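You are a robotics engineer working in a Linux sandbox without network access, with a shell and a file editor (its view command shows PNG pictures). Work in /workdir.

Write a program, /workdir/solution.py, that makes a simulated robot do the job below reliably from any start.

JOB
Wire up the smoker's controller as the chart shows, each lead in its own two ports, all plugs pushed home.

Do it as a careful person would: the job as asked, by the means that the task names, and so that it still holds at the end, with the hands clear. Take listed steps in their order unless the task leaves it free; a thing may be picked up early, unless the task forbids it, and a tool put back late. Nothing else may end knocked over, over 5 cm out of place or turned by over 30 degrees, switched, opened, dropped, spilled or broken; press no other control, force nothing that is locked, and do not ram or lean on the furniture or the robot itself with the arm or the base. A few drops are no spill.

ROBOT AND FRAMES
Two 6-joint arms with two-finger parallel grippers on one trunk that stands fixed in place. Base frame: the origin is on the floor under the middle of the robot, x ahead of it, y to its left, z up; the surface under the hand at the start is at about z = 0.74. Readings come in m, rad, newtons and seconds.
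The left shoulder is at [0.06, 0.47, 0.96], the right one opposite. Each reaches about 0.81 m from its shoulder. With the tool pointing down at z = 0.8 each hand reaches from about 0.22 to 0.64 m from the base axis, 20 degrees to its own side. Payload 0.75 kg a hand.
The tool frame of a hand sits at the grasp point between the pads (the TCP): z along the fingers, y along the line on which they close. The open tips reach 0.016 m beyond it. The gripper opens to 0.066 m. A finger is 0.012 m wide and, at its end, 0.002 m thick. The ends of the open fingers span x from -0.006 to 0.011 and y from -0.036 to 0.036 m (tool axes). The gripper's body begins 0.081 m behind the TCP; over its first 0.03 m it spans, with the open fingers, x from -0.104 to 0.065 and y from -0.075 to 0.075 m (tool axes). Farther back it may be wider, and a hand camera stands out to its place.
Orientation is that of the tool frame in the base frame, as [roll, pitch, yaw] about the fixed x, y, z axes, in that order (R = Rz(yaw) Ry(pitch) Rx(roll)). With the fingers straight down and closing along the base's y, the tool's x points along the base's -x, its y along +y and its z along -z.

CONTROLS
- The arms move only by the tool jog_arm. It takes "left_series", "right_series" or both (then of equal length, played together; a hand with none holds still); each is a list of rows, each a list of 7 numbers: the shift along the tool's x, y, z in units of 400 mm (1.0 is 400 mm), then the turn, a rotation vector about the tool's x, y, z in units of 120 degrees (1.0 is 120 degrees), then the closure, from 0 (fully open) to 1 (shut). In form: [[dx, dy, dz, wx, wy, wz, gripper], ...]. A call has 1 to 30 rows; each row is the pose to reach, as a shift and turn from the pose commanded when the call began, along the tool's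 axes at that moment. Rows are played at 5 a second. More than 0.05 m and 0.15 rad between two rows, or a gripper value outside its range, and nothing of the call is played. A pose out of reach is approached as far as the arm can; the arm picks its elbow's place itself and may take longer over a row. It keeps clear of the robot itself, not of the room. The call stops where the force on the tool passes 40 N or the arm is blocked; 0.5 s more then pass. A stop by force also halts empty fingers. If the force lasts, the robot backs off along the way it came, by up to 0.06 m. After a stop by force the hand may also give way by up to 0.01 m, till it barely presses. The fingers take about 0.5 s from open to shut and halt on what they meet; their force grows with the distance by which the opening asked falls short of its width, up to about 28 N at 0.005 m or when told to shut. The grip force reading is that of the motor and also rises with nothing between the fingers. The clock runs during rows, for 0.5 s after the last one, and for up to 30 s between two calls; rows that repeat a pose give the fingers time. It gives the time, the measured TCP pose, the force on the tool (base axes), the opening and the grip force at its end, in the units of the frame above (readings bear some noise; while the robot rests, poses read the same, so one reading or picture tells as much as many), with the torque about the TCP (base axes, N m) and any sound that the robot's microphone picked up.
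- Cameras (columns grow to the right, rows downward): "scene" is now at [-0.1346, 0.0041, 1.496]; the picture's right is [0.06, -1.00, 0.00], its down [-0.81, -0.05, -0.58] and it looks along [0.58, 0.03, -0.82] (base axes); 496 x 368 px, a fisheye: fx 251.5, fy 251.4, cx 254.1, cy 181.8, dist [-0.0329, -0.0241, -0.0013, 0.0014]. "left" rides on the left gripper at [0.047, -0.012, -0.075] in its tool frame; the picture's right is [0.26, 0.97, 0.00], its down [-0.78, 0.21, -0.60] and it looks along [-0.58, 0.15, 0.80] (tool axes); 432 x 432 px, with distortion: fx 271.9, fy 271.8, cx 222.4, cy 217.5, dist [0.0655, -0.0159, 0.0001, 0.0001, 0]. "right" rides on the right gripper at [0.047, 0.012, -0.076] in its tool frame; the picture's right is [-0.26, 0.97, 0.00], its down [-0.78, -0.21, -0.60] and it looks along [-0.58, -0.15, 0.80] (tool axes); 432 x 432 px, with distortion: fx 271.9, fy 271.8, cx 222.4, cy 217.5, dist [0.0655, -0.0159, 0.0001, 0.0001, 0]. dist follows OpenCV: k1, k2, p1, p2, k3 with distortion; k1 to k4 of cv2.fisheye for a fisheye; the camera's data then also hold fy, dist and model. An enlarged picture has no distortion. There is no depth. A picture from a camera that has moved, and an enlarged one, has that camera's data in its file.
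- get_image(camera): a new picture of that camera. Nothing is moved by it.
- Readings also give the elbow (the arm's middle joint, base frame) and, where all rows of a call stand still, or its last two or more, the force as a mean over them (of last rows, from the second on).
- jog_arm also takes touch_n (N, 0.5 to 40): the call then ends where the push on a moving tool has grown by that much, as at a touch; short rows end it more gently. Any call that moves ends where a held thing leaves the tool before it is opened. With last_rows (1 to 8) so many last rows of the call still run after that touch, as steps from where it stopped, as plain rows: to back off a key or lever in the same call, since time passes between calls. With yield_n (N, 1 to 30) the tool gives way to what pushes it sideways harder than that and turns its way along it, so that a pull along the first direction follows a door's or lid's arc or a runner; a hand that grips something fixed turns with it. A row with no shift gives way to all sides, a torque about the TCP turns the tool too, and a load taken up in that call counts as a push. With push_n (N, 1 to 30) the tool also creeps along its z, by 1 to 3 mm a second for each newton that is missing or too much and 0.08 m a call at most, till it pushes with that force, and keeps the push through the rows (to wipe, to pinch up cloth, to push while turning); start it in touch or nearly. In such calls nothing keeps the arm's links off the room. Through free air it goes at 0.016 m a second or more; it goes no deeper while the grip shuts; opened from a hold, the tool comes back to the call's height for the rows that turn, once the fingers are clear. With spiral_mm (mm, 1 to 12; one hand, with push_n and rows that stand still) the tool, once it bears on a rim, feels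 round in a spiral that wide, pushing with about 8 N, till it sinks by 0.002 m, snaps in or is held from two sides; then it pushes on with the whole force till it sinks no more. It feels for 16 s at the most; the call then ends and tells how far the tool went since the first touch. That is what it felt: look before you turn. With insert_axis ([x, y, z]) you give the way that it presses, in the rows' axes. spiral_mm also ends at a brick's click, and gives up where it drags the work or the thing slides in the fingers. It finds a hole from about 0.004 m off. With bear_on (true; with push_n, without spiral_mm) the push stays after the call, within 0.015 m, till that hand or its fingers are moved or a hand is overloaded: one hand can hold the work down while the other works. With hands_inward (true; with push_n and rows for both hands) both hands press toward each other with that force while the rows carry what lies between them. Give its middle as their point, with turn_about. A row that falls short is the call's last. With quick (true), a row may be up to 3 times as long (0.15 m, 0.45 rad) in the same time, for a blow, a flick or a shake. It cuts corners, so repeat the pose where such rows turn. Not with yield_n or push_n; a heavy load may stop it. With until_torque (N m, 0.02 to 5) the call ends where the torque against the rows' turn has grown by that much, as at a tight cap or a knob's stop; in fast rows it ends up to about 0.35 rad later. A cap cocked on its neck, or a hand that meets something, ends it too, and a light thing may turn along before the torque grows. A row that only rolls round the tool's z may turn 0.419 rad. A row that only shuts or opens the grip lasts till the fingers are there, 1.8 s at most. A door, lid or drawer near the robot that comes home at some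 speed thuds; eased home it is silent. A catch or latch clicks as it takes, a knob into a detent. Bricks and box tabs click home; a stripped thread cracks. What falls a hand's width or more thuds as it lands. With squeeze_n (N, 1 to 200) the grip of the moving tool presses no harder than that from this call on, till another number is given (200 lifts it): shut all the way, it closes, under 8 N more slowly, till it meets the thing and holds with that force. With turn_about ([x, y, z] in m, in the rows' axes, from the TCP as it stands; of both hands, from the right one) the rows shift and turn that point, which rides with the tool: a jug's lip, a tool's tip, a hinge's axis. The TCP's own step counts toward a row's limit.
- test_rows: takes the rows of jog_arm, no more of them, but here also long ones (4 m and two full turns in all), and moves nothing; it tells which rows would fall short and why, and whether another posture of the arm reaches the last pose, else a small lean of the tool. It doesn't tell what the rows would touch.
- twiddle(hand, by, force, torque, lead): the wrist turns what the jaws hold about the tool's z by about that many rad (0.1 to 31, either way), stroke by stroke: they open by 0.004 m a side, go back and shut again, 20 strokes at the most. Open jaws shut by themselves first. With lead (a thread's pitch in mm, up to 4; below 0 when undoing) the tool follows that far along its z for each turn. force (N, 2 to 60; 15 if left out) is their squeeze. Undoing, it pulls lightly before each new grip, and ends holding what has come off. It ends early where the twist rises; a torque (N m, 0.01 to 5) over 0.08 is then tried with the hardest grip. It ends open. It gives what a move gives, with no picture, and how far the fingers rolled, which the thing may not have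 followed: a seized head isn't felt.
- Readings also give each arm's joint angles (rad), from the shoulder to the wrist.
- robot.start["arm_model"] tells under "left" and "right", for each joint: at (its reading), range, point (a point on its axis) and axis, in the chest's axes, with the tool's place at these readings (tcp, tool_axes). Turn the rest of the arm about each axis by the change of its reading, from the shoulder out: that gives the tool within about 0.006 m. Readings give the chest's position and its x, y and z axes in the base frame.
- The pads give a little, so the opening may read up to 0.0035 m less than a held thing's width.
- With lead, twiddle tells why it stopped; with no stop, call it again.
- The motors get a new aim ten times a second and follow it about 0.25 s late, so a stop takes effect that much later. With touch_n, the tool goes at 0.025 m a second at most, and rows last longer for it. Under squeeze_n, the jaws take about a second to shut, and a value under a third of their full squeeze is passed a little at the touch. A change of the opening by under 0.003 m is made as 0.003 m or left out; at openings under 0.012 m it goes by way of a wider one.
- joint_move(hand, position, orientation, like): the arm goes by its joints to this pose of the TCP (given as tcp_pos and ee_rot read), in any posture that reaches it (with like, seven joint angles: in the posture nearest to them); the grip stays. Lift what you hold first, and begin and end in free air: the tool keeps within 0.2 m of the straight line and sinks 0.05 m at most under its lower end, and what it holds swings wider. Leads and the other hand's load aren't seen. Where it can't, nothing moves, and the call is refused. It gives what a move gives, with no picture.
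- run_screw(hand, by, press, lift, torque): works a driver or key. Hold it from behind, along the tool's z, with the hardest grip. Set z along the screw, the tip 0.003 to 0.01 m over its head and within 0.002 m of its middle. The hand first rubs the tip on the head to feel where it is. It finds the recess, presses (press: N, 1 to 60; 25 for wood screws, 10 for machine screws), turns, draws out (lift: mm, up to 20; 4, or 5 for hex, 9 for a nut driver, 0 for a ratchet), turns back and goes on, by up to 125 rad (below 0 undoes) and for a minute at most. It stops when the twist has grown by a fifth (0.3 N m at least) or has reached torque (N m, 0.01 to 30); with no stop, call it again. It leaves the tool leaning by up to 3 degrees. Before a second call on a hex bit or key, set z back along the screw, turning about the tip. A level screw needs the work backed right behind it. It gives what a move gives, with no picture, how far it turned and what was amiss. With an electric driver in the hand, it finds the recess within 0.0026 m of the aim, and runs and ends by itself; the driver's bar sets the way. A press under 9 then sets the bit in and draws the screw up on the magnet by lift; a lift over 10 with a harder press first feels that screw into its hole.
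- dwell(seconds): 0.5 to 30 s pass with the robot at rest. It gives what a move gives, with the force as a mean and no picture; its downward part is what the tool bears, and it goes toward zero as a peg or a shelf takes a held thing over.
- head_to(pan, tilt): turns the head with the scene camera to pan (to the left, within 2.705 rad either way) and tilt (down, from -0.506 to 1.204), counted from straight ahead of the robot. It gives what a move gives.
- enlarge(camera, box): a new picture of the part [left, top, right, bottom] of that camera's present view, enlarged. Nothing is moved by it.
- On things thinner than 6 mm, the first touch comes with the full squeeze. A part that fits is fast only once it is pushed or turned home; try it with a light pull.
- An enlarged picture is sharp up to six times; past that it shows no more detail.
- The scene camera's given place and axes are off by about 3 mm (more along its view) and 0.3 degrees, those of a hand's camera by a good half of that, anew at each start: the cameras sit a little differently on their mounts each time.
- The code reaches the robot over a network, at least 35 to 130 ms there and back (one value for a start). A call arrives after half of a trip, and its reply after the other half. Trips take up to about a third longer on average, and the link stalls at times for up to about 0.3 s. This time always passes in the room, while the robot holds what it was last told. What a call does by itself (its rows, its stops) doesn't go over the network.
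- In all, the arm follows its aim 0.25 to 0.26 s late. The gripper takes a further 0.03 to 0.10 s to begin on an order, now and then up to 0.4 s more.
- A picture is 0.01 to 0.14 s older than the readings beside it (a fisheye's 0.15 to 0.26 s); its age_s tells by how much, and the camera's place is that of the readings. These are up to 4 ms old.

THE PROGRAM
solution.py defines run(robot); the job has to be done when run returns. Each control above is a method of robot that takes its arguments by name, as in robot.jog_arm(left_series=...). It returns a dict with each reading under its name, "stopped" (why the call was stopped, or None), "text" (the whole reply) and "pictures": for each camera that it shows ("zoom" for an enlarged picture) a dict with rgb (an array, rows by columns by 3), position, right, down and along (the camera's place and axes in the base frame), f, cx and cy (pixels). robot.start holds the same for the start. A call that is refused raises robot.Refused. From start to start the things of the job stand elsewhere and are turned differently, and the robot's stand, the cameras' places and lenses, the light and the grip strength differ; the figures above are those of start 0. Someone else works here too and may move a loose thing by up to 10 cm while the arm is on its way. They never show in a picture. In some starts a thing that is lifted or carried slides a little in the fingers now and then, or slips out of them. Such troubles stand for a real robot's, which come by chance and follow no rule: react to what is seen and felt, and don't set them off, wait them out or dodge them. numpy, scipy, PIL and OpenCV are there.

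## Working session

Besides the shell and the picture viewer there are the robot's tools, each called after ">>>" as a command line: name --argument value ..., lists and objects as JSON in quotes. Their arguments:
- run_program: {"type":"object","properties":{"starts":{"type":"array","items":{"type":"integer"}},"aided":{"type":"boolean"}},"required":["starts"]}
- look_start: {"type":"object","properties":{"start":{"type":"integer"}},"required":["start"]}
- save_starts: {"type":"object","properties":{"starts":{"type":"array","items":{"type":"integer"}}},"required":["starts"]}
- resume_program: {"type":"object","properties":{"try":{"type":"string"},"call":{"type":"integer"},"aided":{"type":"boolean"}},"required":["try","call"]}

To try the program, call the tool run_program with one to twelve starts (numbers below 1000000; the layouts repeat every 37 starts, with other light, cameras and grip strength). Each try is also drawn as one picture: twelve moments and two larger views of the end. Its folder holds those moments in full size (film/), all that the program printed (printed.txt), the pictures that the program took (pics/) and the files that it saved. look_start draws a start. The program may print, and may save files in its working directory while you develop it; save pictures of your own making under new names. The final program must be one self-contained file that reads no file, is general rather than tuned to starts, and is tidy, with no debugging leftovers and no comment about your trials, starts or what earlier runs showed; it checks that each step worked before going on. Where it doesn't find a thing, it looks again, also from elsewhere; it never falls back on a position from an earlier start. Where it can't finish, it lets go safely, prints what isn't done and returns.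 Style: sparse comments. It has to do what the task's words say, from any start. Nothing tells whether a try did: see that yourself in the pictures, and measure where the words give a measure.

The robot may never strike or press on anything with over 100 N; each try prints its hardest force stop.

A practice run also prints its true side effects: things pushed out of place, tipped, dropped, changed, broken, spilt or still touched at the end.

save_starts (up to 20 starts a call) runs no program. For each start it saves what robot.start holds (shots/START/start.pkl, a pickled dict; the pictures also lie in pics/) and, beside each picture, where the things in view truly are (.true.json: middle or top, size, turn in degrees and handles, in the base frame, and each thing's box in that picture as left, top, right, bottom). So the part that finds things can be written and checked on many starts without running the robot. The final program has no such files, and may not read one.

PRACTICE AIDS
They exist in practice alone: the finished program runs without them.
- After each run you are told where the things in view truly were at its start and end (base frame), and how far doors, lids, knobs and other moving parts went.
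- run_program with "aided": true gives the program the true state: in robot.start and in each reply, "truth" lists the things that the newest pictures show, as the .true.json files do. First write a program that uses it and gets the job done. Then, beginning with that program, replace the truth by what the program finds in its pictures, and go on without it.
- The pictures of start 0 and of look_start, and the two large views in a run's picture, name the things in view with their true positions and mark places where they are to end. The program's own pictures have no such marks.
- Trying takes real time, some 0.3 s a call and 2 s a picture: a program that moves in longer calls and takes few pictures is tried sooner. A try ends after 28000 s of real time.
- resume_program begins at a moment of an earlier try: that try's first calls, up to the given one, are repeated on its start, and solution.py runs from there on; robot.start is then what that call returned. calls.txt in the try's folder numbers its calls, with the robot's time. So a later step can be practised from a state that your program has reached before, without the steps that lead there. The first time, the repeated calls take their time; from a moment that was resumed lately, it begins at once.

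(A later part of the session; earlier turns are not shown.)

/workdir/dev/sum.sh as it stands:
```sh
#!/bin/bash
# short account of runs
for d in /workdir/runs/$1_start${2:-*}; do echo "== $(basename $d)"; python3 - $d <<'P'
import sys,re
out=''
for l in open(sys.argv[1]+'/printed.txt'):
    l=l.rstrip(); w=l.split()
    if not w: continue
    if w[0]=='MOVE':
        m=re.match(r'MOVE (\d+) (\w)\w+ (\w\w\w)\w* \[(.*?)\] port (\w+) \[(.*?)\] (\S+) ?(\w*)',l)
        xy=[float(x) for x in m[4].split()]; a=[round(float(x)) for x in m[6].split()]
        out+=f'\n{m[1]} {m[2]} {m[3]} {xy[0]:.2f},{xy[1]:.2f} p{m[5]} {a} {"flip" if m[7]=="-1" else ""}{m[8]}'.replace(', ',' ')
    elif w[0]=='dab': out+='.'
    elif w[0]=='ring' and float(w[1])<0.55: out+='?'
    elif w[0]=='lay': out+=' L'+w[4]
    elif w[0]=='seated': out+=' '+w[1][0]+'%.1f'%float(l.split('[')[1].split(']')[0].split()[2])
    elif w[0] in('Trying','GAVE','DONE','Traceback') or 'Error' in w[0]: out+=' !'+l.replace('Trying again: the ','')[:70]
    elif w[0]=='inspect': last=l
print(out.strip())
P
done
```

>>> run_program --starts '[49,50,51,52,53,54,55,56,57,58,59,60]'

```text
start 49: the program ran to its end; ended at 757 s after 555 calls; force stops 0; side effects: none; picture: runs/030_start49/film.png
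truly, at the start (base frame, m): red lead middle [0.453, 0.219, 0.743]; red plug middle [0.447, 0.385, 0.747], turned 6.0 degrees; red plug middle [0.459, 0.054, 0.747], turned 9.0 degrees; orange lead middle [0.402, -0.261, 0.743]; orange plug middle [0.413, -0.096, 0.747], turned 6.0 degrees; orange plug middle [0.39, -0.426, 0.747], turned -1.0 degrees; purple lead middle [0.296, 0.207, 0.743]; purple plug middle [0.273, 0.372, 0.747], turned 18.0 degrees; purple plug middle [0.318, 0.043, 0.747], turned 11.0 degrees; yellow lead middle [0.404, 0.217, 0.743]; yellow plug middle [0.411, 0.385, 0.747], turned 7.0 degrees; yellow plug middle [0.397, 0.049, 0.747], turned 1.0 degrees; green lead middle [0.287, -0.24, 0.743]; green plug middle [0.301, -0.073, 0.747], turned -1.0 degrees; green plug middle [0.272, -0.407, 0.747], turned 2.0 degrees; blue lead middle [0.35, -0.201, 0.743]
truly, at the end (base frame, m): red lead middle [0.508, 0.201, 0.84]; red plug middle [0.516, 0.063, 0.815], turned 23.0 degrees; orange lead middle [0.517, 0.195, 0.882]; purple lead middle [0.498, 0.102, 0.842]; purple plug middle [0.503, 0.17, 0.798], turned -144.0 degrees; yellow lead middle [0.532, -0.069, 0.88]; yellow plug middle [0.503, -0.15, 0.795], turned 138.0 degrees; green lead middle [0.549, -0.153, 0.829]; green plug middle [0.503, -0.225, 0.796], turned 52.0 degrees; green plug middle [0.516, -0.078, 0.812], turned 11.0 degrees; blue lead middle [0.513, -0.172, 0.854]; blue plug middle [0.503, -0.299, 0.798], turned -26.0 degrees
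.6 9.1] [5.4 5.7 8.2] 
  push 11 [-1. -0.6 3.6] [ 4.  1.4 14.7] 
  push 15 [-1.3554 -0.7518 -0.9808] [ 2.1 -0.7 21.8] snap
 stands 0.825 [-0.2968 -0.9222 -0.1445]
 seated True [-0.2968 -0.9222 -0.1445] [ 0.0286 0.0061 -0.9996]
MARK 552 t 755
inspect 1:0.83/-0.6 0:0.78/0.2 2:0.69/-0.0 11:0.81/-0.2 10:0.84/-0.9 6:0.63/-0.7 7:0.69/-0.1 9:0.85/0.1 8:0.86/-0.3 4:0.78/-0.1 5:0.74/-0.2 3:0.84/-0.8
DONE

start 50: the program ran to its end; ended at 799 s after 587 calls; force stops 0; side effects: wc purple lead a on the floor; picture: runs/030_start50/film.png
truly, at the start (base frame, m): red lead middle [0.31, 0.234, 0.743]; red plug middle [0.293, 0.399, 0.747], turned 10.0 degrees; red plug middle [0.327, 0.07, 0.747], turned 13.0 degrees; orange lead middle [0.374, -0.18, 0.743]; orange plug middle [0.353, -0.016, 0.747], turned 17.0 degrees; orange plug middle [0.396, -0.344, 0.747], turned 11.0 degrees; purple lead middle [0.231, 0.251, 0.743]; purple plug middle [0.22, 0.416, 0.747], turned 14.0 degrees; purple plug middle [0.242, 0.086, 0.747], turned 7.0 degrees; yellow lead middle [0.4, 0.278, 0.743]; yellow plug middle [0.376, 0.113, 0.747], turned -10.0 degrees; green lead middle [0.239, -0.196, 0.743]; green plug middle [0.255, -0.363, 0.747], turned 13.0 degrees; blue lead middle [0.284, -0.186, 0.743]; blue plug middle [0.308, -0.35, 0.747], turned 163.0 degrees; wiring chart middle [0.72, -0.042, 0.873], turned -81.0 degrees
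truly, at the end (base frame, m): red lead middle [0.463, 0.2, 0.838]; red plug middle [0.453, 0.318, 0.798], turned 28.0 degrees; red plug middle [0.466, 0.063, 0.815], turned 43.0 degrees; orange lead middle [0.504, 0.18, 0.854]; orange plug middle [0.466, 0.097, 0.814], turned 32.0 degrees; orange plug middle [0.454, 0.245, 0.797], turned 92.0 degrees; yellow lead middle [0.459, -0.074, 0.835]; yellow plug middle [0.466, 0.027, 0.812], turned 177.0 degrees; green lead middle [0.49, -0.152, 0.819]; green plug middle [0.453, -0.225, 0.795], turned 155.0 degrees; blue lead middle [0.47, -0.171, 0.848]; blue plug middle [0.467, -0.044, 0.815], turned 22.0 degrees; blue plug middle [0.453, -0.299, 0.797], turned 175.0 degrees
vey
options
survey
options
survey
options
survey
options
survey
options
survey
options
survey
options
survey
options
survey
options
survey
options
survey
options
survey
options
survey yel1:0.473/-0.211/-48/0.47 gre0:0.504/-0.138/-36/0.56
options
GAVE UP no way was found to take what is left
Not done: the purple plug is not home in its box.
Not done: the purple plug is not home in the controller.

start 51: the program ran to its end; ended at 749 s after 529 calls; force stops 0; side effects: none; picture: runs/030_start51/film.png
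truly, at the start (base frame, m): red lead middle [0.319, 0.212, 0.743]; red plug middle [0.318, 0.378, 0.747], turned 4.0 degrees; red plug middle [0.319, 0.046, 0.747], turned 7.0 degrees; orange lead middle [0.351, -0.313, 0.743]; orange plug middle [0.349, -0.147, 0.747], turned 10.0 degrees; orange plug middle [0.352, -0.479, 0.747], turned 4.0 degrees; purple lead middle [0.246, 0.251, 0.743]; purple plug middle [0.237, 0.417, 0.747], turned 13.0 degrees; yellow lead middle [0.365, 0.149, 0.743]; yellow plug middle [0.365, 0.317, 0.747], turned 10.0 degrees; yellow plug middle [0.365, -0.019, 0.747], turned 3.0 degrees; green lead middle [0.245, -0.326, 0.743]; green plug middle [0.245, -0.494, 0.747], turned 7.0 degrees; blue lead middle [0.309, -0.295, 0.743]; blue plug middle [0.308, -0.129, 0.747], turned 3.0 degrees; blue plug middle [0.31, -0.46, 0.747], turned 155.0 degrees
truly, at the end (base frame, m): red lead middle [0.463, 0.15, 0.838]; red plug middle [0.466, 0.014, 0.815], turned 55.0 degrees; orange lead middle [0.468, 0.145, 0.882]; purple lead middle [0.452, 0.049, 0.833]; purple plug middle [0.453, 0.12, 0.797], turned -143.0 degrees; yellow lead middle [0.47, -0.117, 0.886]; yellow plug middle [0.466, -0.023, 0.812], turned -20.0 degrees; yellow plug middle [0.453, -0.2, 0.795], turned 133.0 degrees; green lead middle [0.461, -0.205, 0.816]; green plug middle [0.465, -0.128, 0.812], turned -119.0 degrees; green plug middle [0.453, -0.275, 0.795], turned 160.0 degrees; blue lead middle [0.465, -0.222, 0.85]; blue plug middle [0.453, -0.349, 0.798], turned -2.0 degrees
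0.1 13.3] [ 0.9 40.3] 0.0137
  push 12 [0.4 0.2 2.7] [ 1.1 3.8 17.2] 
  push 16 [-0.0151 -0.2487 -1.6327] [ 5.7 8. 19.9] snap
 stands 0.6875 [ 1.279  0.069 -0.7013]
 seated True [ 1.279  0.069 -0.7013] [-0.0128 0.0054 -0.9999]
MARK 526 t 747
inspect 0:0.76/0.4 1:0.85/-0.9 2:0.66/-0.4 7:0.66/0.5 6:0.64/-0.3 10:0.70/-0.2 9:0.83/-0.5 8:0.86/-0.4 11:0.84/-0.4 5:0.82/-0.1 3:0.61/-0.6 4:0.81/-0.3
DONE

start 52: the program ran to its end; ended at 860 s after 642 calls; force stops 0; side effects: none; picture: runs/030_start52/film.png
truly, at the start (base frame, m): red lead middle [0.359, 0.206, 0.743]; red plug middle [0.376, 0.371, 0.747], turned -1.0 degrees; red plug middle [0.341, 0.042, 0.747], turned 2.0 degrees; orange lead middle [0.406, -0.304, 0.743]; orange plug middle [0.421, -0.139, 0.747], turned 5.0 degrees; orange plug middle [0.391, -0.469, 0.747], turned -2.0 degrees; purple lead middle [0.385, 0.269, 0.744]; purple plug middle [0.434, 0.111, 0.748], turned -149.0 degrees; yellow lead middle [0.418, 0.172, 0.743]; yellow plug middle [0.425, 0.34, 0.747], turned 6.0 degrees; yellow plug middle [0.41, 0.004, 0.747], turned 2.0 degrees; green lead middle [0.264, -0.3, 0.743]; green plug middle [0.256, -0.133, 0.747], turned 6.0 degrees; green plug middle [0.271, -0.468, 0.747], turned 10.0 degrees; blue lead middle [0.345, -0.246, 0.743]; blue plug middle [0.348, -0.08, 0.747], turned 1.0 degrees
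truly, at the end (base frame, m): red lead middle [0.521, 0.143, 0.847]; red plug middle [0.503, 0.269, 0.798], turned 101.0 degrees; orange lead middle [0.511, 0.145, 0.881]; purple lead middle [0.506, 0.044, 0.832]; purple plug middle [0.516, -0.058, 0.814], turned 51.0 degrees; yellow lead middle [0.523, -0.117, 0.885]; yellow plug middle [0.503, -0.2, 0.795], turned 135.0 degrees; green lead middle [0.515, -0.185, 0.883]; green plug middle [0.516, -0.128, 0.812], turned 5.0 degrees; green plug middle [0.503, -0.275, 0.795], turned -128.0 degrees; blue lead middle [0.506, -0.224, 0.85]; blue plug middle [0.503, -0.349, 0.797], turned -18.0 degrees
[ 4.8 0.9 21.4] 
 in hand 1 0.7562 [ 6.2 0.2 11.7] [ 0.5 33.1] 0.0138
  push 12 [-1.3866 0.0004 -0.9715] [ 5.  0.6 13.2] snap
 stands 0.8812 [-0.1462 -0.1685 -0.1594]
 seated True [-0.1462 -0.1685 -0.1594] [ 0.0069 0.0001 -1.  ]
MARK 639 t 858
inspect 0:0.78/-0.3 1:0.87/-0.2 2:0.67/0.6 11:0.82/0.0 10:0.81/-1.1 7:0.69/0.2 6:0.71/-0.2 9:0.81/-0.6 8:0.87/-0.3 4:0.82/-0.1 5:0.79/0.0 3:0.81/-0.6
DONE

start 53: the program ran to its end; ended at 751 s after 542 calls; force stops 0; side effects: none; picture: runs/030_start53/film.png
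truly, at the start (base frame, m): red lead middle [0.307, 0.178, 0.743]; red plug middle [0.327, 0.013, 0.747], turned 14.0 degrees; orange lead middle [0.305, -0.235, 0.743]; orange plug middle [0.32, -0.4, 0.747], turned 8.0 degrees; purple lead middle [0.228, 0.136, 0.743]; yellow lead middle [0.36, 0.087, 0.743]; yellow plug middle [0.37, 0.255, 0.747], turned 7.0 degrees; yellow plug middle [0.35, -0.08, 0.747], turned 0.0 degrees; green lead middle [0.249, -0.319, 0.743]; green plug middle [0.265, -0.486, 0.747], turned 13.0 degrees; blue lead middle [0.381, -0.333, 0.743]; blue plug middle [0.331, -0.175, 0.747], turned 20.0 degrees; blue plug middle [0.431, -0.492, 0.747], turned 178.0 degrees; wiring chart middle [0.728, -0.021, 0.873], turned -75.0 degrees
truly, at the end (base frame, m): red lead middle [0.465, 0.094, 0.844]; red plug middle [0.466, -0.037, 0.814], turned 91.0 degrees; orange lead middle [0.469, 0.095, 0.881]; orange plug middle [0.454, 0.145, 0.797], turned 38.0 degrees; purple lead middle [0.472, -0.008, 0.847]; yellow lead middle [0.458, -0.175, 0.833]; yellow plug middle [0.466, -0.073, 0.812], turned -22.0 degrees; yellow plug middle [0.453, -0.25, 0.795], turned 156.0 degrees; green lead middle [0.457, -0.274, 0.821]; green plug middle [0.466, -0.178, 0.812], turned 115.0 degrees; green plug middle [0.453, -0.325, 0.795], turned 142.0 degrees; blue lead middle [0.461, -0.279, 0.845]; blue plug middle [0.453, -0.399, 0.798], turned -27.0 degrees
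0.1 -0.1 5.5] [ 0.8 -1.9 12. ] 
  push 11 [ 0. -0.1 4.1] [ 0.8 0.1 19.4] 
  push 15 [-1.4448 0.0698 -0.6097] [ 1.1 -2.7 22.4] snap
 stands 0.7188 [-1.1821 0.1076 0.6069]
 seated True [-1.1821 0.1076 0.6069] [-0.0043 0.0144 -0.9999]
MARK 539 t 750
inspect 0:0.79/0.6 1:0.82/0.6 2:0.72/0.6 7:0.86/-0.1 11:0.58/-0.3 6:0.86/0.5 10:0.82/-0.5 8:0.85/-0.2 9:0.86/0.2 4:0.50/0.1 5:0.76/1.0 3:0.78/-0.1
DONE

start 54: the program ran to its end; ended at 906 s after 645 calls; force stops 0; side effects: none; picture: runs/030_start54/film.png
truly, at the start (base frame, m): red lead middle [0.487, 0.222, 0.743]; red plug middle [0.471, 0.387, 0.747], turned 9.0 degrees; red plug middle [0.502, 0.057, 0.747], turned 12.0 degrees; orange lead middle [0.413, -0.232, 0.743]; orange plug middle [0.409, -0.066, 0.747], turned 11.0 degrees; orange plug middle [0.417, -0.398, 0.747], turned 5.0 degrees; purple lead middle [0.389, 0.164, 0.744]; purple plug middle [0.397, 0.33, 0.747], turned 177.0 degrees; purple plug middle [0.381, -0.001, 0.747], turned -4.0 degrees; yellow lead middle [0.384, 0.101, 0.743]; yellow plug middle [0.436, 0.261, 0.747], turned -11.0 degrees; yellow plug middle [0.332, -0.059, 0.747], turned -14.0 degrees; green lead middle [0.365, -0.332, 0.743]; green plug middle [0.357, -0.165, 0.747], turned 7.0 degrees; green plug middle [0.373, -0.5, 0.747], turned 10.0 degrees; blue lead middle [0.432, -0.3, 0.743]
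truly, at the end (base frame, m): red lead middle [0.564, 0.103, 0.837]; red plug middle [0.566, -0.036, 0.815], turned -52.0 degrees; orange lead middle [0.548, 0.094, 0.835]; orange plug middle [0.566, -0.003, 0.814], turned -44.0 degrees; purple lead middle [0.56, -0.039, 0.836]; purple plug middle [0.553, 0.069, 0.797], turned -145.0 degrees; yellow lead middle [0.554, -0.178, 0.836]; yellow plug middle [0.566, -0.073, 0.812], turned -23.0 degrees; yellow plug middle [0.553, -0.25, 0.795], turned 32.0 degrees; green lead middle [0.552, -0.278, 0.839]; green plug middle [0.553, -0.325, 0.795], turned -24.0 degrees; green plug middle [0.566, -0.178, 0.812], turned -172.0 degrees; blue lead middle [0.556, -0.281, 0.841]; blue plug middle [0.566, -0.144, 0.815], turned 160.0 degrees; blue plug middle [0.553, -0.398, 0.798], turned 151.0 degrees
 0. -0.5 6.2] [ 5.9 4.7 10. ] 
  push 11 [ 0. -0.5 3.7] [-1.2 -3.1 17.7] 
  push 15 [-0.137 -0.7382 -0.2006] [ 3.2 1.1 21.8] snap
 stands 0.5875 [-0.0074 -0.1794 0.0544]
 seated True [-0.0074 -0.1794 0.0544] [-0.0052 0.0154 -0.9999]
MARK 642 t 904
inspect 0:0.76/0.8 1:0.69/0.3 2:0.66/0.1 11:0.64/0.4 7:0.63/0.4 10:0.70/0.4 6:0.86/-0.2 9:0.57/-0.4 8:0.64/0.2 4:0.66/-0.2 5:0.68/0.8 3:0.68/-0.2
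DONE

start 55: the program ran to its end; ended at 1015 s after 719 calls; force stops 0; side effects: none; picture: runs/030_start55/film.png
truly, at the start (base frame, m): red lead middle [0.427, 0.196, 0.745]; red plug middle [0.388, 0.357, 0.747], turned 13.0 degrees; orange lead middle [0.422, -0.195, 0.743]; orange plug middle [0.405, -0.03, 0.747], turned 16.0 degrees; orange plug middle [0.44, -0.36, 0.747], turned 9.0 degrees; purple lead middle [0.269, 0.221, 0.743]; purple plug middle [0.279, 0.386, 0.747], turned 7.0 degrees; purple plug middle [0.259, 0.055, 0.747], turned 0.0 degrees; yellow lead middle [0.427, 0.27, 0.743]; yellow plug middle [0.398, 0.105, 0.747], turned -7.0 degrees; green lead middle [0.31, -0.056, 0.743]; green plug middle [0.318, 0.112, 0.747], turned 3.0 degrees; green plug middle [0.301, -0.224, 0.747], turned 9.0 degrees; blue lead middle [0.334, -0.127, 0.745]; blue plug middle [0.296, 0.034, 0.748], turned 11.0 degrees; blue plug middle [0.361, -0.291, 0.747], turned -172.0 degrees
truly, at the end (base frame, m): red lead middle [0.513, 0.244, 0.841]; red plug middle [0.503, 0.369, 0.798], turned 43.0 degrees; red plug middle [0.516, 0.113, 0.814], turned 75.0 degrees; orange lead middle [0.543, 0.226, 0.862]; orange plug middle [0.516, 0.148, 0.814], turned 77.0 degrees; purple lead middle [0.503, 0.145, 0.829]; yellow lead middle [0.504, -0.029, 0.83]; yellow plug middle [0.503, -0.1, 0.795], turned 142.0 degrees; green lead middle [0.499, -0.128, 0.832]; green plug middle [0.503, -0.175, 0.795], turned -25.0 degrees; green plug middle [0.516, -0.028, 0.812], turned -168.0 degrees; blue lead middle [0.512, -0.132, 0.838]; blue plug middle [0.503, -0.247, 0.798], turned 144.0 degrees
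 [ 1.5149 -0.7262 -0.622 ]
  push 7 [ 1. -0.2 5.4] [ 6. -5.8 11.3] 
  push 11 [ 0.2557 0.0553 -0.12 ] [-0.6 2.8 16.9] snap
 stands 0.5938 [-0.1853 0.0113 -0.0523]
 seated True [-0.1853 0.0113 -0.0523] [-0.0087 -0.0088 -0.9999]
MARK 716 t 1014
inspect 0:0.76/0.6 2:0.64/-0.4 1:0.82/-0.7 10:0.62/-0.2 11:0.57/-0.3 7:0.68/-0.1 8:0.86/-0.3 9:0.85/-0.4 6:0.64/0.5 5:0.70/0.8 4:0.85/-0.3 3:0.77/-0.3
DONE

start 56: the program ran to its end; ended at 1310 s after 844 calls; force stops 2, the hardest at 40 N; side effects: wc orange lead a is still touched; picture: runs/030_start56/film.png
truly, at the start (base frame, m): red lead middle [0.406, 0.275, 0.744]; red plug middle [0.382, 0.44, 0.747], turned 14.0 degrees; red plug middle [0.459, 0.117, 0.747], turned -170.0 degrees; orange lead middle [0.459, -0.194, 0.743]; orange plug middle [0.454, -0.028, 0.747], turned 12.0 degrees; orange plug middle [0.464, -0.36, 0.747], turned 5.0 degrees; purple lead middle [0.371, 0.071, 0.743]; purple plug middle [0.328, 0.231, 0.747], turned 25.0 degrees; purple plug middle [0.413, -0.089, 0.747], turned 18.0 degrees; yellow lead middle [0.415, 0.185, 0.743]; yellow plug middle [0.415, 0.353, 0.747], turned 8.0 degrees; yellow plug middle [0.415, 0.017, 0.747], turned 3.0 degrees; green lead middle [0.375, -0.328, 0.743]; green plug middle [0.331, -0.166, 0.747], turned 19.0 degrees; green plug middle [0.418, -0.49, 0.747], turned 22.0 degrees; blue lead middle [0.289, -0.268, 0.743]
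truly, at the end (base frame, m): red lead middle [0.507, 0.151, 0.84]; red plug middle [0.503, 0.27, 0.797], turned 27.0 degrees; red plug middle [0.516, 0.013, 0.814], turned 14.0 degrees; purple lead middle [0.504, 0.044, 0.833]; purple plug middle [0.503, 0.12, 0.798], turned 32.0 degrees; purple plug middle [0.516, -0.058, 0.814], turned 33.0 degrees; yellow lead middle [0.536, -0.11, 0.85]; yellow plug middle [0.516, -0.022, 0.812], turned 167.0 degrees; green lead middle [0.556, -0.2, 0.852]; green plug middle [0.503, -0.275, 0.795], turned 15.0 degrees; blue lead middle [0.505, -0.23, 0.84]; blue plug middle [0.503, -0.347, 0.798], turned 163.0 degrees
.0 5:0.64/0.9 3:0.81/-0.4
survey
options
survey
options
survey
options
survey
options
survey
options
survey
options
survey red0:0.524/0.296/42/0.62
options
survey
options
survey
options
survey
options
survey
options
survey
options
survey
options
GAVE UP no way was found to take what is left
Not done: the orange plug is not home in its box.
Not done: the orange plug is not home in the controller.

start 57: the program ran to its end; ended at 869 s after 606 calls; force stops 0; side effects: none; picture: runs/030_start57/film.png
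truly, at the start (base frame, m): orange lead middle [0.357, -0.287, 0.743]; orange plug middle [0.375, -0.122, 0.747], turned 4.0 degrees; orange plug middle [0.339, -0.451, 0.747], turned -3.0 degrees; purple lead middle [0.264, 0.128, 0.743]; purple plug middle [0.238, 0.292, 0.747], turned 19.0 degrees; purple plug middle [0.289, -0.036, 0.747], turned 12.0 degrees; yellow lead middle [0.379, 0.131, 0.743]; yellow plug middle [0.385, 0.299, 0.747], turned 8.0 degrees; yellow plug middle [0.373, -0.036, 0.747], turned 1.0 degrees; green lead middle [0.227, -0.306, 0.743]; green plug middle [0.216, -0.474, 0.747], turned 3.0 degrees; blue lead middle [0.293, -0.266, 0.743]; blue plug middle [0.322, -0.103, 0.747], turned -8.0 degrees; blue plug middle [0.263, -0.429, 0.747], turned 144.0 degrees
truly, at the end (base frame, m): red lead middle [0.459, 0.143, 0.85]; red plug middle [0.453, 0.27, 0.797], turned 8.0 degrees; red plug middle [0.466, 0.013, 0.814], turned -97.0 degrees; orange lead middle [0.483, 0.145, 0.875]; orange plug middle [0.454, 0.195, 0.797], turned 25.0 degrees; purple lead middle [0.474, 0.046, 0.837]; purple plug middle [0.466, -0.057, 0.814], turned -137.0 degrees; purple plug middle [0.453, 0.12, 0.797], turned 170.0 degrees; yellow lead middle [0.483, -0.118, 0.88]; yellow plug middle [0.453, -0.2, 0.795], turned 139.0 degrees; green lead middle [0.451, -0.226, 0.845]; green plug middle [0.453, -0.275, 0.795], turned -42.0 degrees; green plug middle [0.466, -0.128, 0.812], turned -120.0 degrees; blue lead middle [0.462, -0.223, 0.849]; blue plug middle [0.453, -0.35, 0.797], turned -17.0 degrees; blue plug middle [0.466, -0.093, 0.814], turned 157.0 degrees
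.] [-0.0048 -0.0298 -1.5755]
  push 7 [-0.3 -0.  4.6] [-3.8 8. 12.9] 
  push 11 [-0.3782 0.2326 -0.4369] [-1.3 2.2 16.4] snap
 stands 0.7188 [-0.2177 -0.0613 -0.3718]
 seated True [-0.2177 -0.0613 -0.3718] [-0.0072 -0.0062 -1.  ]
MARK 603 t 867
inspect 1:0.84/0.3 2:0.77/-0.3 0:0.79/-0.3 6:0.85/0.4 10:0.81/-0.5 9:0.83/-0.3 8:0.86/-0.3 11:0.84/-0.1 7:0.86/-0.1 5:0.75/0.4 3:0.82/0.2 4:0.69/0.2
DONE

start 58: the program ran to its end; ended at 684 s after 506 calls; force stops 0; side effects: none; picture: runs/030_start58/film.png
truly, at the start (base frame, m): red lead middle [0.358, 0.221, 0.743]; red plug middle [0.372, 0.387, 0.747], turned -1.0 degrees; red plug middle [0.343, 0.056, 0.747], turned 2.0 degrees; orange lead middle [0.415, -0.265, 0.743]; orange plug middle [0.415, -0.099, 0.747], turned 8.0 degrees; orange plug middle [0.415, -0.431, 0.747], turned 3.0 degrees; purple lead middle [0.303, 0.218, 0.743]; purple plug middle [0.316, 0.384, 0.747], turned 5.0 degrees; purple plug middle [0.289, 0.053, 0.747], turned -2.0 degrees; yellow lead middle [0.47, 0.245, 0.743]; yellow plug middle [0.508, 0.409, 0.747], turned -6.0 degrees; yellow plug middle [0.463, 0.076, 0.747], turned -5.0 degrees; green lead middle [0.288, -0.242, 0.743]; green plug middle [0.301, -0.075, 0.747], turned -1.0 degrees; green plug middle [0.274, -0.41, 0.747], turned 2.0 degrees; blue lead middle [0.353, -0.32, 0.743]
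truly, at the end (base frame, m): red lead middle [0.52, 0.14, 0.846]; red plug middle [0.516, 0.013, 0.815], turned 126.0 degrees; orange lead middle [0.554, 0.129, 0.857]; orange plug middle [0.516, 0.047, 0.815], turned 27.0 degrees; purple lead middle [0.506, 0.046, 0.831]; purple plug middle [0.516, -0.057, 0.814], turned 53.0 degrees; yellow lead middle [0.526, -0.128, 0.88]; yellow plug middle [0.503, -0.201, 0.795], turned 117.0 degrees; green lead middle [0.521, -0.182, 0.878]; green plug middle [0.516, -0.128, 0.812], turned 27.0 degrees; green plug middle [0.503, -0.275, 0.795], turned -150.0 degrees; blue lead middle [0.508, -0.223, 0.851]; blue plug middle [0.503, -0.35, 0.797], turned -16.0 degrees

 dab [0. 0.] [ 0.4 -1. -2.1]
  push 7 [ 0.1 -1.2 5.9] [1.9 2.3 7.8] 
  push 11 [-0.4908 -1.1759 -0.8921] [-1. -2.8 16.3] snap
 stands 0.8812 [ 0.2973 0.0818 -0.7506]
 seated True [ 0.2973 0.0818 -0.7506] [ 0.0067 0.0208 -0.9998]
MARK 503 t 683
inspect 0:0.77/0.0 1:0.86/-0.3 2:0.64/0.3 11:0.83/0.2 10:0.82/-0.7 7:0.69/0.3 6:0.65/0.6 9:0.84/-0.7 8:0.86/-0.1 4:0.82/-0.5 5:0.78/-0.4 3:0.79/-0.6
DONE

start 59: the program ran to its end; ended at 1180 s after 864 calls; force stops 0; side effects: none; picture: runs/030_start59/film.png
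truly, at the start (base frame, m): red lead middle [0.419, 0.132, 0.743]; red plug middle [0.429, 0.297, 0.747], turned 4.0 degrees; red plug middle [0.406, -0.033, 0.747], turned 4.0 degrees; orange lead middle [0.509, -0.427, 0.743]; orange plug middle [0.481, -0.263, 0.747], turned 20.0 degrees; purple lead middle [0.422, 0.2, 0.744]; purple plug middle [0.355, 0.352, 0.747], turned -156.0 degrees; purple plug middle [0.491, 0.05, 0.748], turned 16.0 degrees; yellow lead middle [0.465, 0.085, 0.743]; yellow plug middle [0.465, 0.253, 0.747], turned 16.0 degrees; yellow plug middle [0.465, -0.083, 0.747], turned 3.0 degrees; green lead middle [0.449, -0.494, 0.743]; green plug middle [0.439, -0.327, 0.747], turned 7.0 degrees; blue lead middle [0.39, -0.376, 0.743]; blue plug middle [0.389, -0.21, 0.747], turned 2.0 degrees; blue plug middle [0.389, -0.542, 0.747], turned 155.0 degrees
truly, at the end (base frame, m): red lead middle [0.557, 0.052, 0.84]; red plug middle [0.566, -0.087, 0.814], turned -19.0 degrees; purple lead middle [0.579, -0.088, 0.851]; purple plug middle [0.567, -0.158, 0.815], turned 170.0 degrees; yellow lead middle [0.553, -0.228, 0.834]; yellow plug middle [0.566, -0.123, 0.812], turned 63.0 degrees; yellow plug middle [0.553, -0.3, 0.795], turned 154.0 degrees; green lead middle [0.569, -0.283, 0.88]; green plug middle [0.566, -0.228, 0.812], turned 5.0 degrees; green plug middle [0.553, -0.375, 0.795], turned -149.0 degrees; blue lead middle [0.557, -0.323, 0.853]; blue plug middle [0.553, -0.449, 0.797], turned -30.0 degrees
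. 0.] [ 1.0237 -0.3234 -1.5821]
  push 7 [-0.6 0.1 5.9] [3.2 2.5 9.9] 
  push 11 [-0.4545 0.1405 -0.5637] [ 8.8 6.3 14.9] snap
 stands 0.7188 [ 0.1299 -0.2393 -0.366 ]
 seated True [ 0.1299 -0.2393 -0.366 ] [-0.0027 0.0049 -1.  ]
MARK 861 t 1179
inspect 1:0.72/-0.3 2:0.84/-0.3 0:0.74/0.2 11:0.64/-0.1 10:0.70/-0.3 6:0.71/0.3 9:0.79/0.3 7:0.86/-0.2 8:0.82/-0.3 4:0.77/0.3 5:0.78/0.4 3:0.60/0.1
DONE

start 60: the program ran to its end; ended at 684 s after 475 calls; force stops 0; side effects: none; picture: runs/030_start60/film.png
truly, at the start (base frame, m): red lead middle [0.322, 0.204, 0.743]; red plug middle [0.314, 0.37, 0.747], turned 7.0 degrees; red plug middle [0.329, 0.039, 0.747], turned 9.0 degrees; orange lead middle [0.429, -0.303, 0.75]; orange plug middle [0.412, -0.135, 0.747], turned 11.0 degrees; orange plug middle [0.47, -0.461, 0.747], turned 15.0 degrees; purple lead middle [0.249, 0.241, 0.743]; yellow lead middle [0.378, 0.152, 0.743]; yellow plug middle [0.386, 0.32, 0.747], turned 7.0 degrees; yellow plug middle [0.371, -0.015, 0.747], turned 0.0 degrees; green lead middle [0.257, -0.163, 0.743]; blue lead middle [0.376, -0.251, 0.743]; blue plug middle [0.351, -0.087, 0.747], turned 11.0 degrees; blue plug middle [0.4, -0.415, 0.747], turned 163.0 degrees
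truly, at the end (base frame, m): red lead middle [0.462, 0.15, 0.837]; red plug middle [0.453, 0.268, 0.798], turned 19.0 degrees; red plug middle [0.466, 0.013, 0.814], turned 31.0 degrees; orange lead middle [0.456, 0.145, 0.839]; orange plug middle [0.453, 0.195, 0.797], turned 37.0 degrees; orange plug middle [0.466, 0.047, 0.814], turned 36.0 degrees; yellow lead middle [0.462, -0.128, 0.837]; yellow plug middle [0.466, -0.023, 0.812], turned -37.0 degrees; green lead middle [0.451, -0.228, 0.849]; green plug middle [0.453, -0.275, 0.795], turned -24.0 degrees; green plug middle [0.466, -0.128, 0.812], turned -160.0 degrees; blue lead middle [0.458, -0.223, 0.853]; blue plug middle [0.453, -0.349, 0.798], turned -15.0 degrees; blue plug middle [0.465, -0.093, 0.815], turned 153.0 degrees
.0 6:0.82/-0.3 4:0.69/-0.2 5:0.78/-0.0 3:0.81/-0.6
survey
options
survey
options
survey
options
survey
options
survey
options
survey
options
survey
options
survey
options
survey
options
survey
options
survey
options
survey
options
survey
options
GAVE UP no way was found to take what is left
Not done: the purple plug is not home in its box.
Not done: the purple plug is not home in the controller.
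```

```bash
cd /workdir; dev/sum.sh 030
```

```text
== 030_start49
63 r gre 0.30,-0.07 p4 [40 0 50 -10]  L0.17.. T-0.4
111 r gre 0.41,-0.17 pNone [0 0 0 0] 
132 r gre 0.29,-0.22 p11 [32 0 0 0] . T-0.3
167 r blu 0.35,-0.03 p5 [40 0 -30 30]  L0.17. T0.1
202 r blu 0.35,-0.49 p10 [40 0 0 0] . T-0.2
237 r ora 0.39,-0.42 p6 [32 0 30 -30]  L0.17. T-0.1
275 l ora 0.34,0.27 p1 [24 0 10 0] . T-0.0
311 l red 0.44,0.39 p0 [32 -15 20 -40]  L0.17. T0.1
355 l red 0.37,0.44 p7 [40 15 0 0] . T-0.2
390 l pur 0.32,0.05 p2 [40 0 40 -20]  L0.17.. T-0.3
431 l pur 0.37,0.40 p9 [24 -15 -10 0] . T0.2
466 l yel 0.41,0.38 p8 [40 -15 -20 40]  L0.17... T-0.6
516 r yel 0.35,-0.15 p3 [24 15 0 0] ?.. T-0.1 !DONE
== 030_start50
63 l red 0.29,0.40 p0 [40 0 20 -40]  L0.17. T-0.1
100 l red 0.28,0.40 p7 [32 0 0 0] . T-0.2
134 r blu 0.30,-0.36 p5 [40 0 -10 50]  L0.17. T-0.7
173 r blu 0.41,-0.46 p10 [32 0 0 0] . T-0.0
211 r gre 0.25,-0.37 p4 [40 -45 -40 20]  L0.17. T-0.8
253 r gre 0.27,-0.24 p11 [24 0 0 0] ... T-0.1
310 l yel 0.45,0.44 pNone [0 0 0 0] 
337 r yel 0.36,-0.20 p3 [32 15 -40 20]  L0.17.. T-0.5
382 r yel 0.32,-0.27 pNone [0 0 0 0] 
404 r yel 0.27,-0.30 p8 [24 15 10 0] ....... T-0.2
486 r ora 0.35,-0.02 p6 [40 -15 20 -30]  L0.17. T-0.4
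521 l ora 0.31,0.26 p1 [24 -15 10 0] . T-0.3 !GAVE UP no way was found to take what is left
== 030_start51
63 l red 0.32,0.38 p0 [40 0 10 -50]  L0.17. T0.2
102 l red 0.34,0.43 p7 [32 0 0 0] . T0.0
135 r ora 0.35,-0.48 p6 [40 0 20 -40]  L0.17. T-0.4
170 l ora 0.32,0.24 p1 [24 0 10 0] . T0.1
205 r blu 0.31,-0.13 p5 [40 0 -10 50]  L0.17. T-0.5
244 r blu 0.32,-0.54 p10 [40 0 0 0] . T-0.6
279 l pur 0.25,0.09 p2 [40 -30 40 -20]  L0.17. T-0.5
319 l pur 0.25,0.19 p9 [32 0 -20 0] . T-0.2
354 l yel 0.37,0.31 p8 [32 -15 -20 40]  L0.17. T-0.7
391 r yel 0.31,-0.21 p3 [24 15 0 0] . T-0.2
426 r gre 0.24,-0.49 p4 [40 -30 -40 20]  L0.17.... T-0.8
489 r gre 0.28,-0.38 p11 [40 15 0 0] . T-0.7 !DONE
== 030_start52
63 r gre 0.27,-0.47 p4 [40 -15 50 -10]  L0.17. T-0.5
99 r gre 0.33,-0.18 p11 [32 15 0 0] . T-0.2
133 r blu 0.35,-0.08 p5 [40 0 -20 40]  L0.17. T-0.7
170 r blu 0.37,-0.56 p10 [40 0 0 0] . T-0.4
204 l red 0.34,0.04 p0 [40 0 -40 20]  L0.17. T0.5
246 l red 0.39,0.24 p7 [24 30 -10 0] ..... !red plug is not seen in its port.
336 l red 0.50,0.27 p0 [40 0 -40 20] UNPLUG L0.17. T0.4
379 l red 0.38,0.21 p7 [32 0 -10 0] . T-0.7
413 r ora 0.39,-0.47 p6 [40 0 20 -20]  L0.17. T-0.2
448 l ora 0.35,0.18 p1 [24 0 0 0] . T-0.2
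485 l pur 0.34,0.40 p2 [40 0 30 -30]  L0.17.. T-0.7
530 l pur 0.35,0.26 p9 [24 -15 -30 0] . T-0.2
567 l yel 0.42,0.34 p8 [40 -15 -20 40]  L0.17. T-0.3
605 r yel 0.39,-0.23 p3 [32 30 0 0] . T-0.2 !DONE
== 030_start53
63 l red 0.29,0.34 p0 [40 0 20 -40]  L0.17. T0.3
96 l red 0.29,0.36 p7 [40 0 -10 0] . T-0.1
130 r gre 0.27,-0.49 p4 [40 -15 -40 20]  L0.17. T-0.7
168 r gre 0.36,-0.38 pNone [0 0 0 0]  !right arm does not reach there.
181 r gre 0.36,-0.37 p11 [24 -15 0 0]  !green plug lies otherwise than it seemed.
192 r gre 0.36,-0.37 pNone [-20 15 0 0] ROLL
214 r gre 0.32,-0.49 p11 [24 15 0 0] .. T0.1
255 r ora 0.32,-0.40 p6 [40 0 20 -40]  L0.17. T-0.1
291 l ora 0.34,0.22 p1 [24 -15 0 0] . T0.7
327 r blu 0.33,-0.18 p5 [32 0 -30 30]  L0.17. T-0.0
362 r blu 0.35,-0.33 p10 [40 -15 0 0] . T-0.2
398 l yel 0.38,0.26 p8 [32 0 -20 40]  L0.17. T-0.1
439 r yel 0.31,-0.25 p3 [24 15 -10 0] . T0.2
474 l pur 0.25,-0.03 p2 [40 -30 -20 40]  L0.17. T0.7
510 r pur 0.29,-0.02 p9 [24 0 0 0] . T0.6 !DONE
== 030_start54
63 r gre 0.36,-0.17 p4 [40 0 -40 20]  L0.17. T-0.8
99 r gre 0.35,-0.44 p11 [32 0 0 0] . T-0.2
133 l red 0.47,0.39 p0 [32 0 40 -10]  L0.17. T-0.2
168 l red 0.41,0.27 p7 [24 0 -30 0] . T0.1
206 r blu 0.43,-0.47 p5 [40 0 -20 40]  L0.17. T-0.1
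243 r blu 0.42,-0.51 p10 [32 0 0 0] . T-0.5
278 r ora 0.42,-0.40 pNone [0 0 0 0] 
302 l ora 0.40,-0.05 p1 [40 0 30 -20]  L0.17. T-0.0
339 l ora 0.38,0.30 p6 [32 0 -20 0] . T-0.1
374 l pur 0.40,0.34 pNone [0 0 0 0] 
398 r pur 0.42,0.05 p9 [40 15 -20 40]  L0.17.. T-0.7
437 r pur 0.47,-0.25 pNone [0 0 0 0] 
459 r pur 0.34,-0.14 p2 [32 0 30 0] . T-0.0
496 r yel 0.33,-0.05 pNone [0 0 0 0] 
519 r yel 0.43,-0.29 p3 [40 0 -40 20]  L0.17. T-0.8
556 r yel 0.36,-0.33 p8 [32 0 0 0] . F3.0
609 r yel 0.56,-0.07 p8 [40 0 0 0] UNPLUG. T0.1 !DONE
== 030_start55
63 r blu 0.37,-0.28 p5 [40 0 -20 40]  L0.17. T-0.4
98 r blu 0.44,-0.32 p10 [32 -30 10 0] . T-0.2
132 r gre 0.32,0.12 p4 [40 0 -40 20]  L0.17. T-0.7
169 r gre 0.33,-0.31 p11 [32 -15 0 0]  !green plug sits badly in the fingers.
193 r gre 0.34,-0.31 p11 [32 -15 0 0] . T-0.4
227 l red 0.39,0.37 p0 [32 0 20 -40]  L0.17. T2.2
270 l red 0.51,0.38 p0 [40 10 20 -40] UNPLUG L0.17. T-0.1
309 l red 0.43,0.52 p7 [32 0 0 0] . T-0.3
345 l yel 0.40,0.12 p3 [40 0 -40 20]  L0.17. T-0.2
388 r yel 0.41,-0.17 pNone [0 0 0 0] 
411 r yel 0.29,-0.14 p8 [40 0 30 0] .......... T-0.5
518 l pur 0.28,0.40 p2 [40 15 40 -20]  L0.17. T-0.7
556 l pur 0.31,0.30 p9 [32 0 0 0] . T-0.1
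592 r ora 0.44,-0.36 pNone [0 0 0 0] 
618 l ora 0.38,-0.05 p1 [40 0 -40 20]  L0.17. T0.4
659 l ora 0.41,0.23 pNone [0 0 0 0] 
684 l ora 0.29,0.29 p6 [40 0 0 0] . T-0.1 !DONE
== 030_start56
63 r gre 0.33,-0.17 p4 [40 0 10 -40]  L0.17. T-0.5
96 r gre 0.40,-0.11 p11 [24 -15 0 0]  !fingers did not shut on the green plug alone.
115 r gre 0.40,-0.11 pNone [0 0 0 0]  !fingers did not shut on the green plug alone.
132 r gre 0.40,-0.11 pNone [20 15 0 0] flip !right arm stopped in row 4 (right hand): the held thing left the tool;
149 r gre 0.40,-0.11 pNone [-20 0 0 0] 
169 r gre 0.33,-0.13 p11 [32 -15 0 0] . T-0.3
204 r blu 0.31,-0.43 p5 [40 0 -20 40]  L0.17. T-0.5
241 r blu 0.37,-0.41 p10 [32 0 0 0] . T-0.2
276 l red 0.38,0.44 p0 [40 0 20 -40]  L0.17. T-0.4
313 l red 0.32,0.32 p7 [40 0 0 0] . T-0.5
347 l yel 0.42,0.02 p8 [32 0 -20 40]  L0.17. T-0.7
382 r yel 0.42,-0.18 pNone [0 0 0 0] 
405 r yel 0.31,-0.11 p3 [32 0 0 0] . T-0.1
441 l pur 0.33,0.23 p2 [40 0 30 -30]  L0.17. T-0.7
477 l pur 0.44,0.31 pNone [0 0 0 0] 
500 l pur 0.31,0.14 p9 [32 0 -20 0] . T-0.0
534 r ora 0.46,-0.03 pNone [0 0 0 0] ROLL
558 l red 0.51,0.27 p0 [40 0 0 0] UNPLUG. T0.1
622 r ora 0.51,-0.72 pNone [0 0 0 0] 
666 r ora 0.22,-0.16 pNone [0 0 0 0]  !right arm stopped in row 8 (right hand): the force on the tool passed 
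710 l ora 0.22,0.02 pNone [0 0 0 0]  !left arm stopped in row 8 (left hand): the force on the tool passed it
754 r ora 0.52,-0.69 pNone [0 0 0 0] 
798 r ora 0.51,-0.72 pNone [0 0 0 0]  !GAVE UP no way was found to take what is left
== 030_start57
63 r ora 0.34,-0.45 p6 [40 0 20 -40]  L0.17. T-0.2
96 l ora 0.32,0.26 p1 [24 -15 0 0] . T0.0
133 r blu 0.32,-0.10 p5 [40 0 -20 40]  L0.17. T-0.6
173 r blu 0.33,-0.56 p10 [40 0 0 0] . T-0.3
208 l pur 0.29,-0.03 p2 [40 -15 -20 40]  L0.17. T0.2
244 l pur 0.39,0.06 pNone [0 15 0 0] flip
269 l pur 0.35,0.25 p9 [40 0 -20 0] . T-0.1
303 l yel 0.39,0.30 p8 [40 -15 -20 40]  L0.17. T-0.1
339 r yel 0.33,-0.22 p3 [32 30 0 0] ..... T-0.7
403 r gre 0.24,-0.14 p4 [40 45 -40 20]  L0.17.. T-0.8
448 r gre 0.25,-0.34 p11 [40 0 0 0] .. T-0.6
510 r red 0.20,-0.04 pNone [0 0 0 0] ROLL
536 l red 0.37,0.28 p0 [40 -15 20 -40]  L0.17. T-0.1
573 l red 0.40,0.34 p7 [40 -15 0 0] . T-0.4 !DONE
== 030_start58
63 r gre 0.28,-0.41 p4 [40 0 50 -10]  L0.17. T-0.7
105 r gre 0.26,-0.26 p11 [40 0 0 0] . T-0.7
141 r blu 0.37,-0.15 p5 [40 0 -20 40]  L0.17. T-0.3
177 r blu 0.42,-0.58 p10 [40 0 0 0] . T-0.1
216 l red 0.37,0.39 p0 [40 0 -10 40]  L0.17. T0.4
257 l red 0.34,0.10 p7 [24 0 -10 0] . T-0.0
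291 r ora 0.42,-0.10 p6 [32 0 20 -40]  L0.17. T-0.1
329 l ora 0.40,0.13 p1 [24 0 0 0] . T0.1
364 l pur 0.32,0.39 p2 [40 0 30 -30]  L0.17. T-0.7
400 l pur 0.32,0.23 p9 [24 0 -30 0] . T0.3
436 l yel 0.51,0.41 p8 [32 -30 -20 40]  L0.17. T-0.3
475 r yel 0.36,-0.23 p3 [32 15 0 0] . T-0.8 !DONE
== 030_start59
60 r gre 0.47,-0.67 p4 [40 0 50 -10]  L0.17. T-0.4
96 r gre 0.34,-0.26 p11 [40 0 0 0] . T-0.7
133 r blu 0.40,-0.21 p5 [40 0 -20 40]  L0.17. T0.2
171 r blu 0.39,-0.63 p10 [40 0 0 0] . T-0.4
205 r ora 0.55,-0.59 pNone [0 0 0 0] 
229 l ora 0.41,0.22 p1 [40 0 -60 0]  L0.17. T-0.2
268 r ora 0.33,0.06 p6 [40 0 10 0] . T-0.4
303 l pur 0.36,0.35 p2 [40 0 -20 40]  L0.17. T0.0
339 r pur 0.42,-0.16 p9 [24 30 0 0] . T-0.0
374 l red 0.44,0.30 p0 [40 0 20 -40]  L0.17. T-0.1
410 l red 0.37,0.31 p7 [24 0 -30 0]  !red plug sits badly in the fingers.
433 l red 0.38,0.31 p7 [24 15 -30 0]  !red plug sits badly in the fingers.
456 l red 0.37,0.31 pNone [20 -15 0 0] 
478 l red 0.39,0.32 p7 [24 0 -30 0]  !red plug sits badly in the fingers.
501 l red 0.39,0.32 p7 [24 15 -30 0]  !red plug sits badly in the fingers.
524 l red 0.39,0.32 pNone [20 -15 0 0] 
547 l red 0.35,0.26 p7 [24 0 -30 0]  !red plug sits badly in the fingers.
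571 l red 0.35,0.26 p7 [24 15 -30 0]  !red plug sits badly in the fingers.
594 l red 0.35,0.25 pNone [20 -15 0 0] 
617 l red 0.33,0.18 p7 [24 0 -30 0]  !red plug sits badly in the fingers.
640 l red 0.33,0.17 p7 [24 15 -30 0]  !red plug sits badly in the fingers.
663 l red 0.33,0.17 pNone [20 -15 0 0] 
686 l red 0.34,0.10 p7 [24 0 -30 0]  !red plug sits badly in the fingers.
710 l red 0.34,0.10 p7 [24 15 -30 0]  !red plug sits badly in the fingers.
733 l red 0.34,0.10 pNone [0 -15 0 0] 
755 l red 0.39,0.04 p7 [24 0 -30 0] . T-0.3
791 r yel 0.47,-0.15 p3 [24 15 -40 20]  L0.17.. T-0.7
834 r yel 0.36,-0.38 p8 [40 0 0 0] . T-0.4 !DONE
== 030_start60
63 r gre 0.28,-0.00 p4 [40 15 -40 20]  L0.17. T-0.7
100 r gre 0.28,-0.41 p11 [32 -15 0 0] . T-0.5
136 r blu 0.35,-0.09 p5 [40 -15 -20 40]  L0.17. T-0.5
172 r blu 0.33,-0.57 p10 [40 0 0 0] . T-0.2
206 l yel 0.38,0.32 p8 [32 0 -30 30]  L0.17. T-0.6
242 r yel 0.31,-0.20 p3 [32 30 0 0] . T-0.0
277 l red 0.31,0.37 p0 [40 0 10 -50]  L0.17. T0.5
313 l red 0.29,0.38 p7 [32 0 0 0] . T-0.2
349 r ora 0.47,-0.47 pNone [0 0 0 0] 
374 l ora 0.28,0.27 p1 [40 0 40 -20]  L0.17. T-0.5
410 l ora 0.34,0.15 p6 [40 0 0 0] . T-0.7 !GAVE UP no way was found to take what is left
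```

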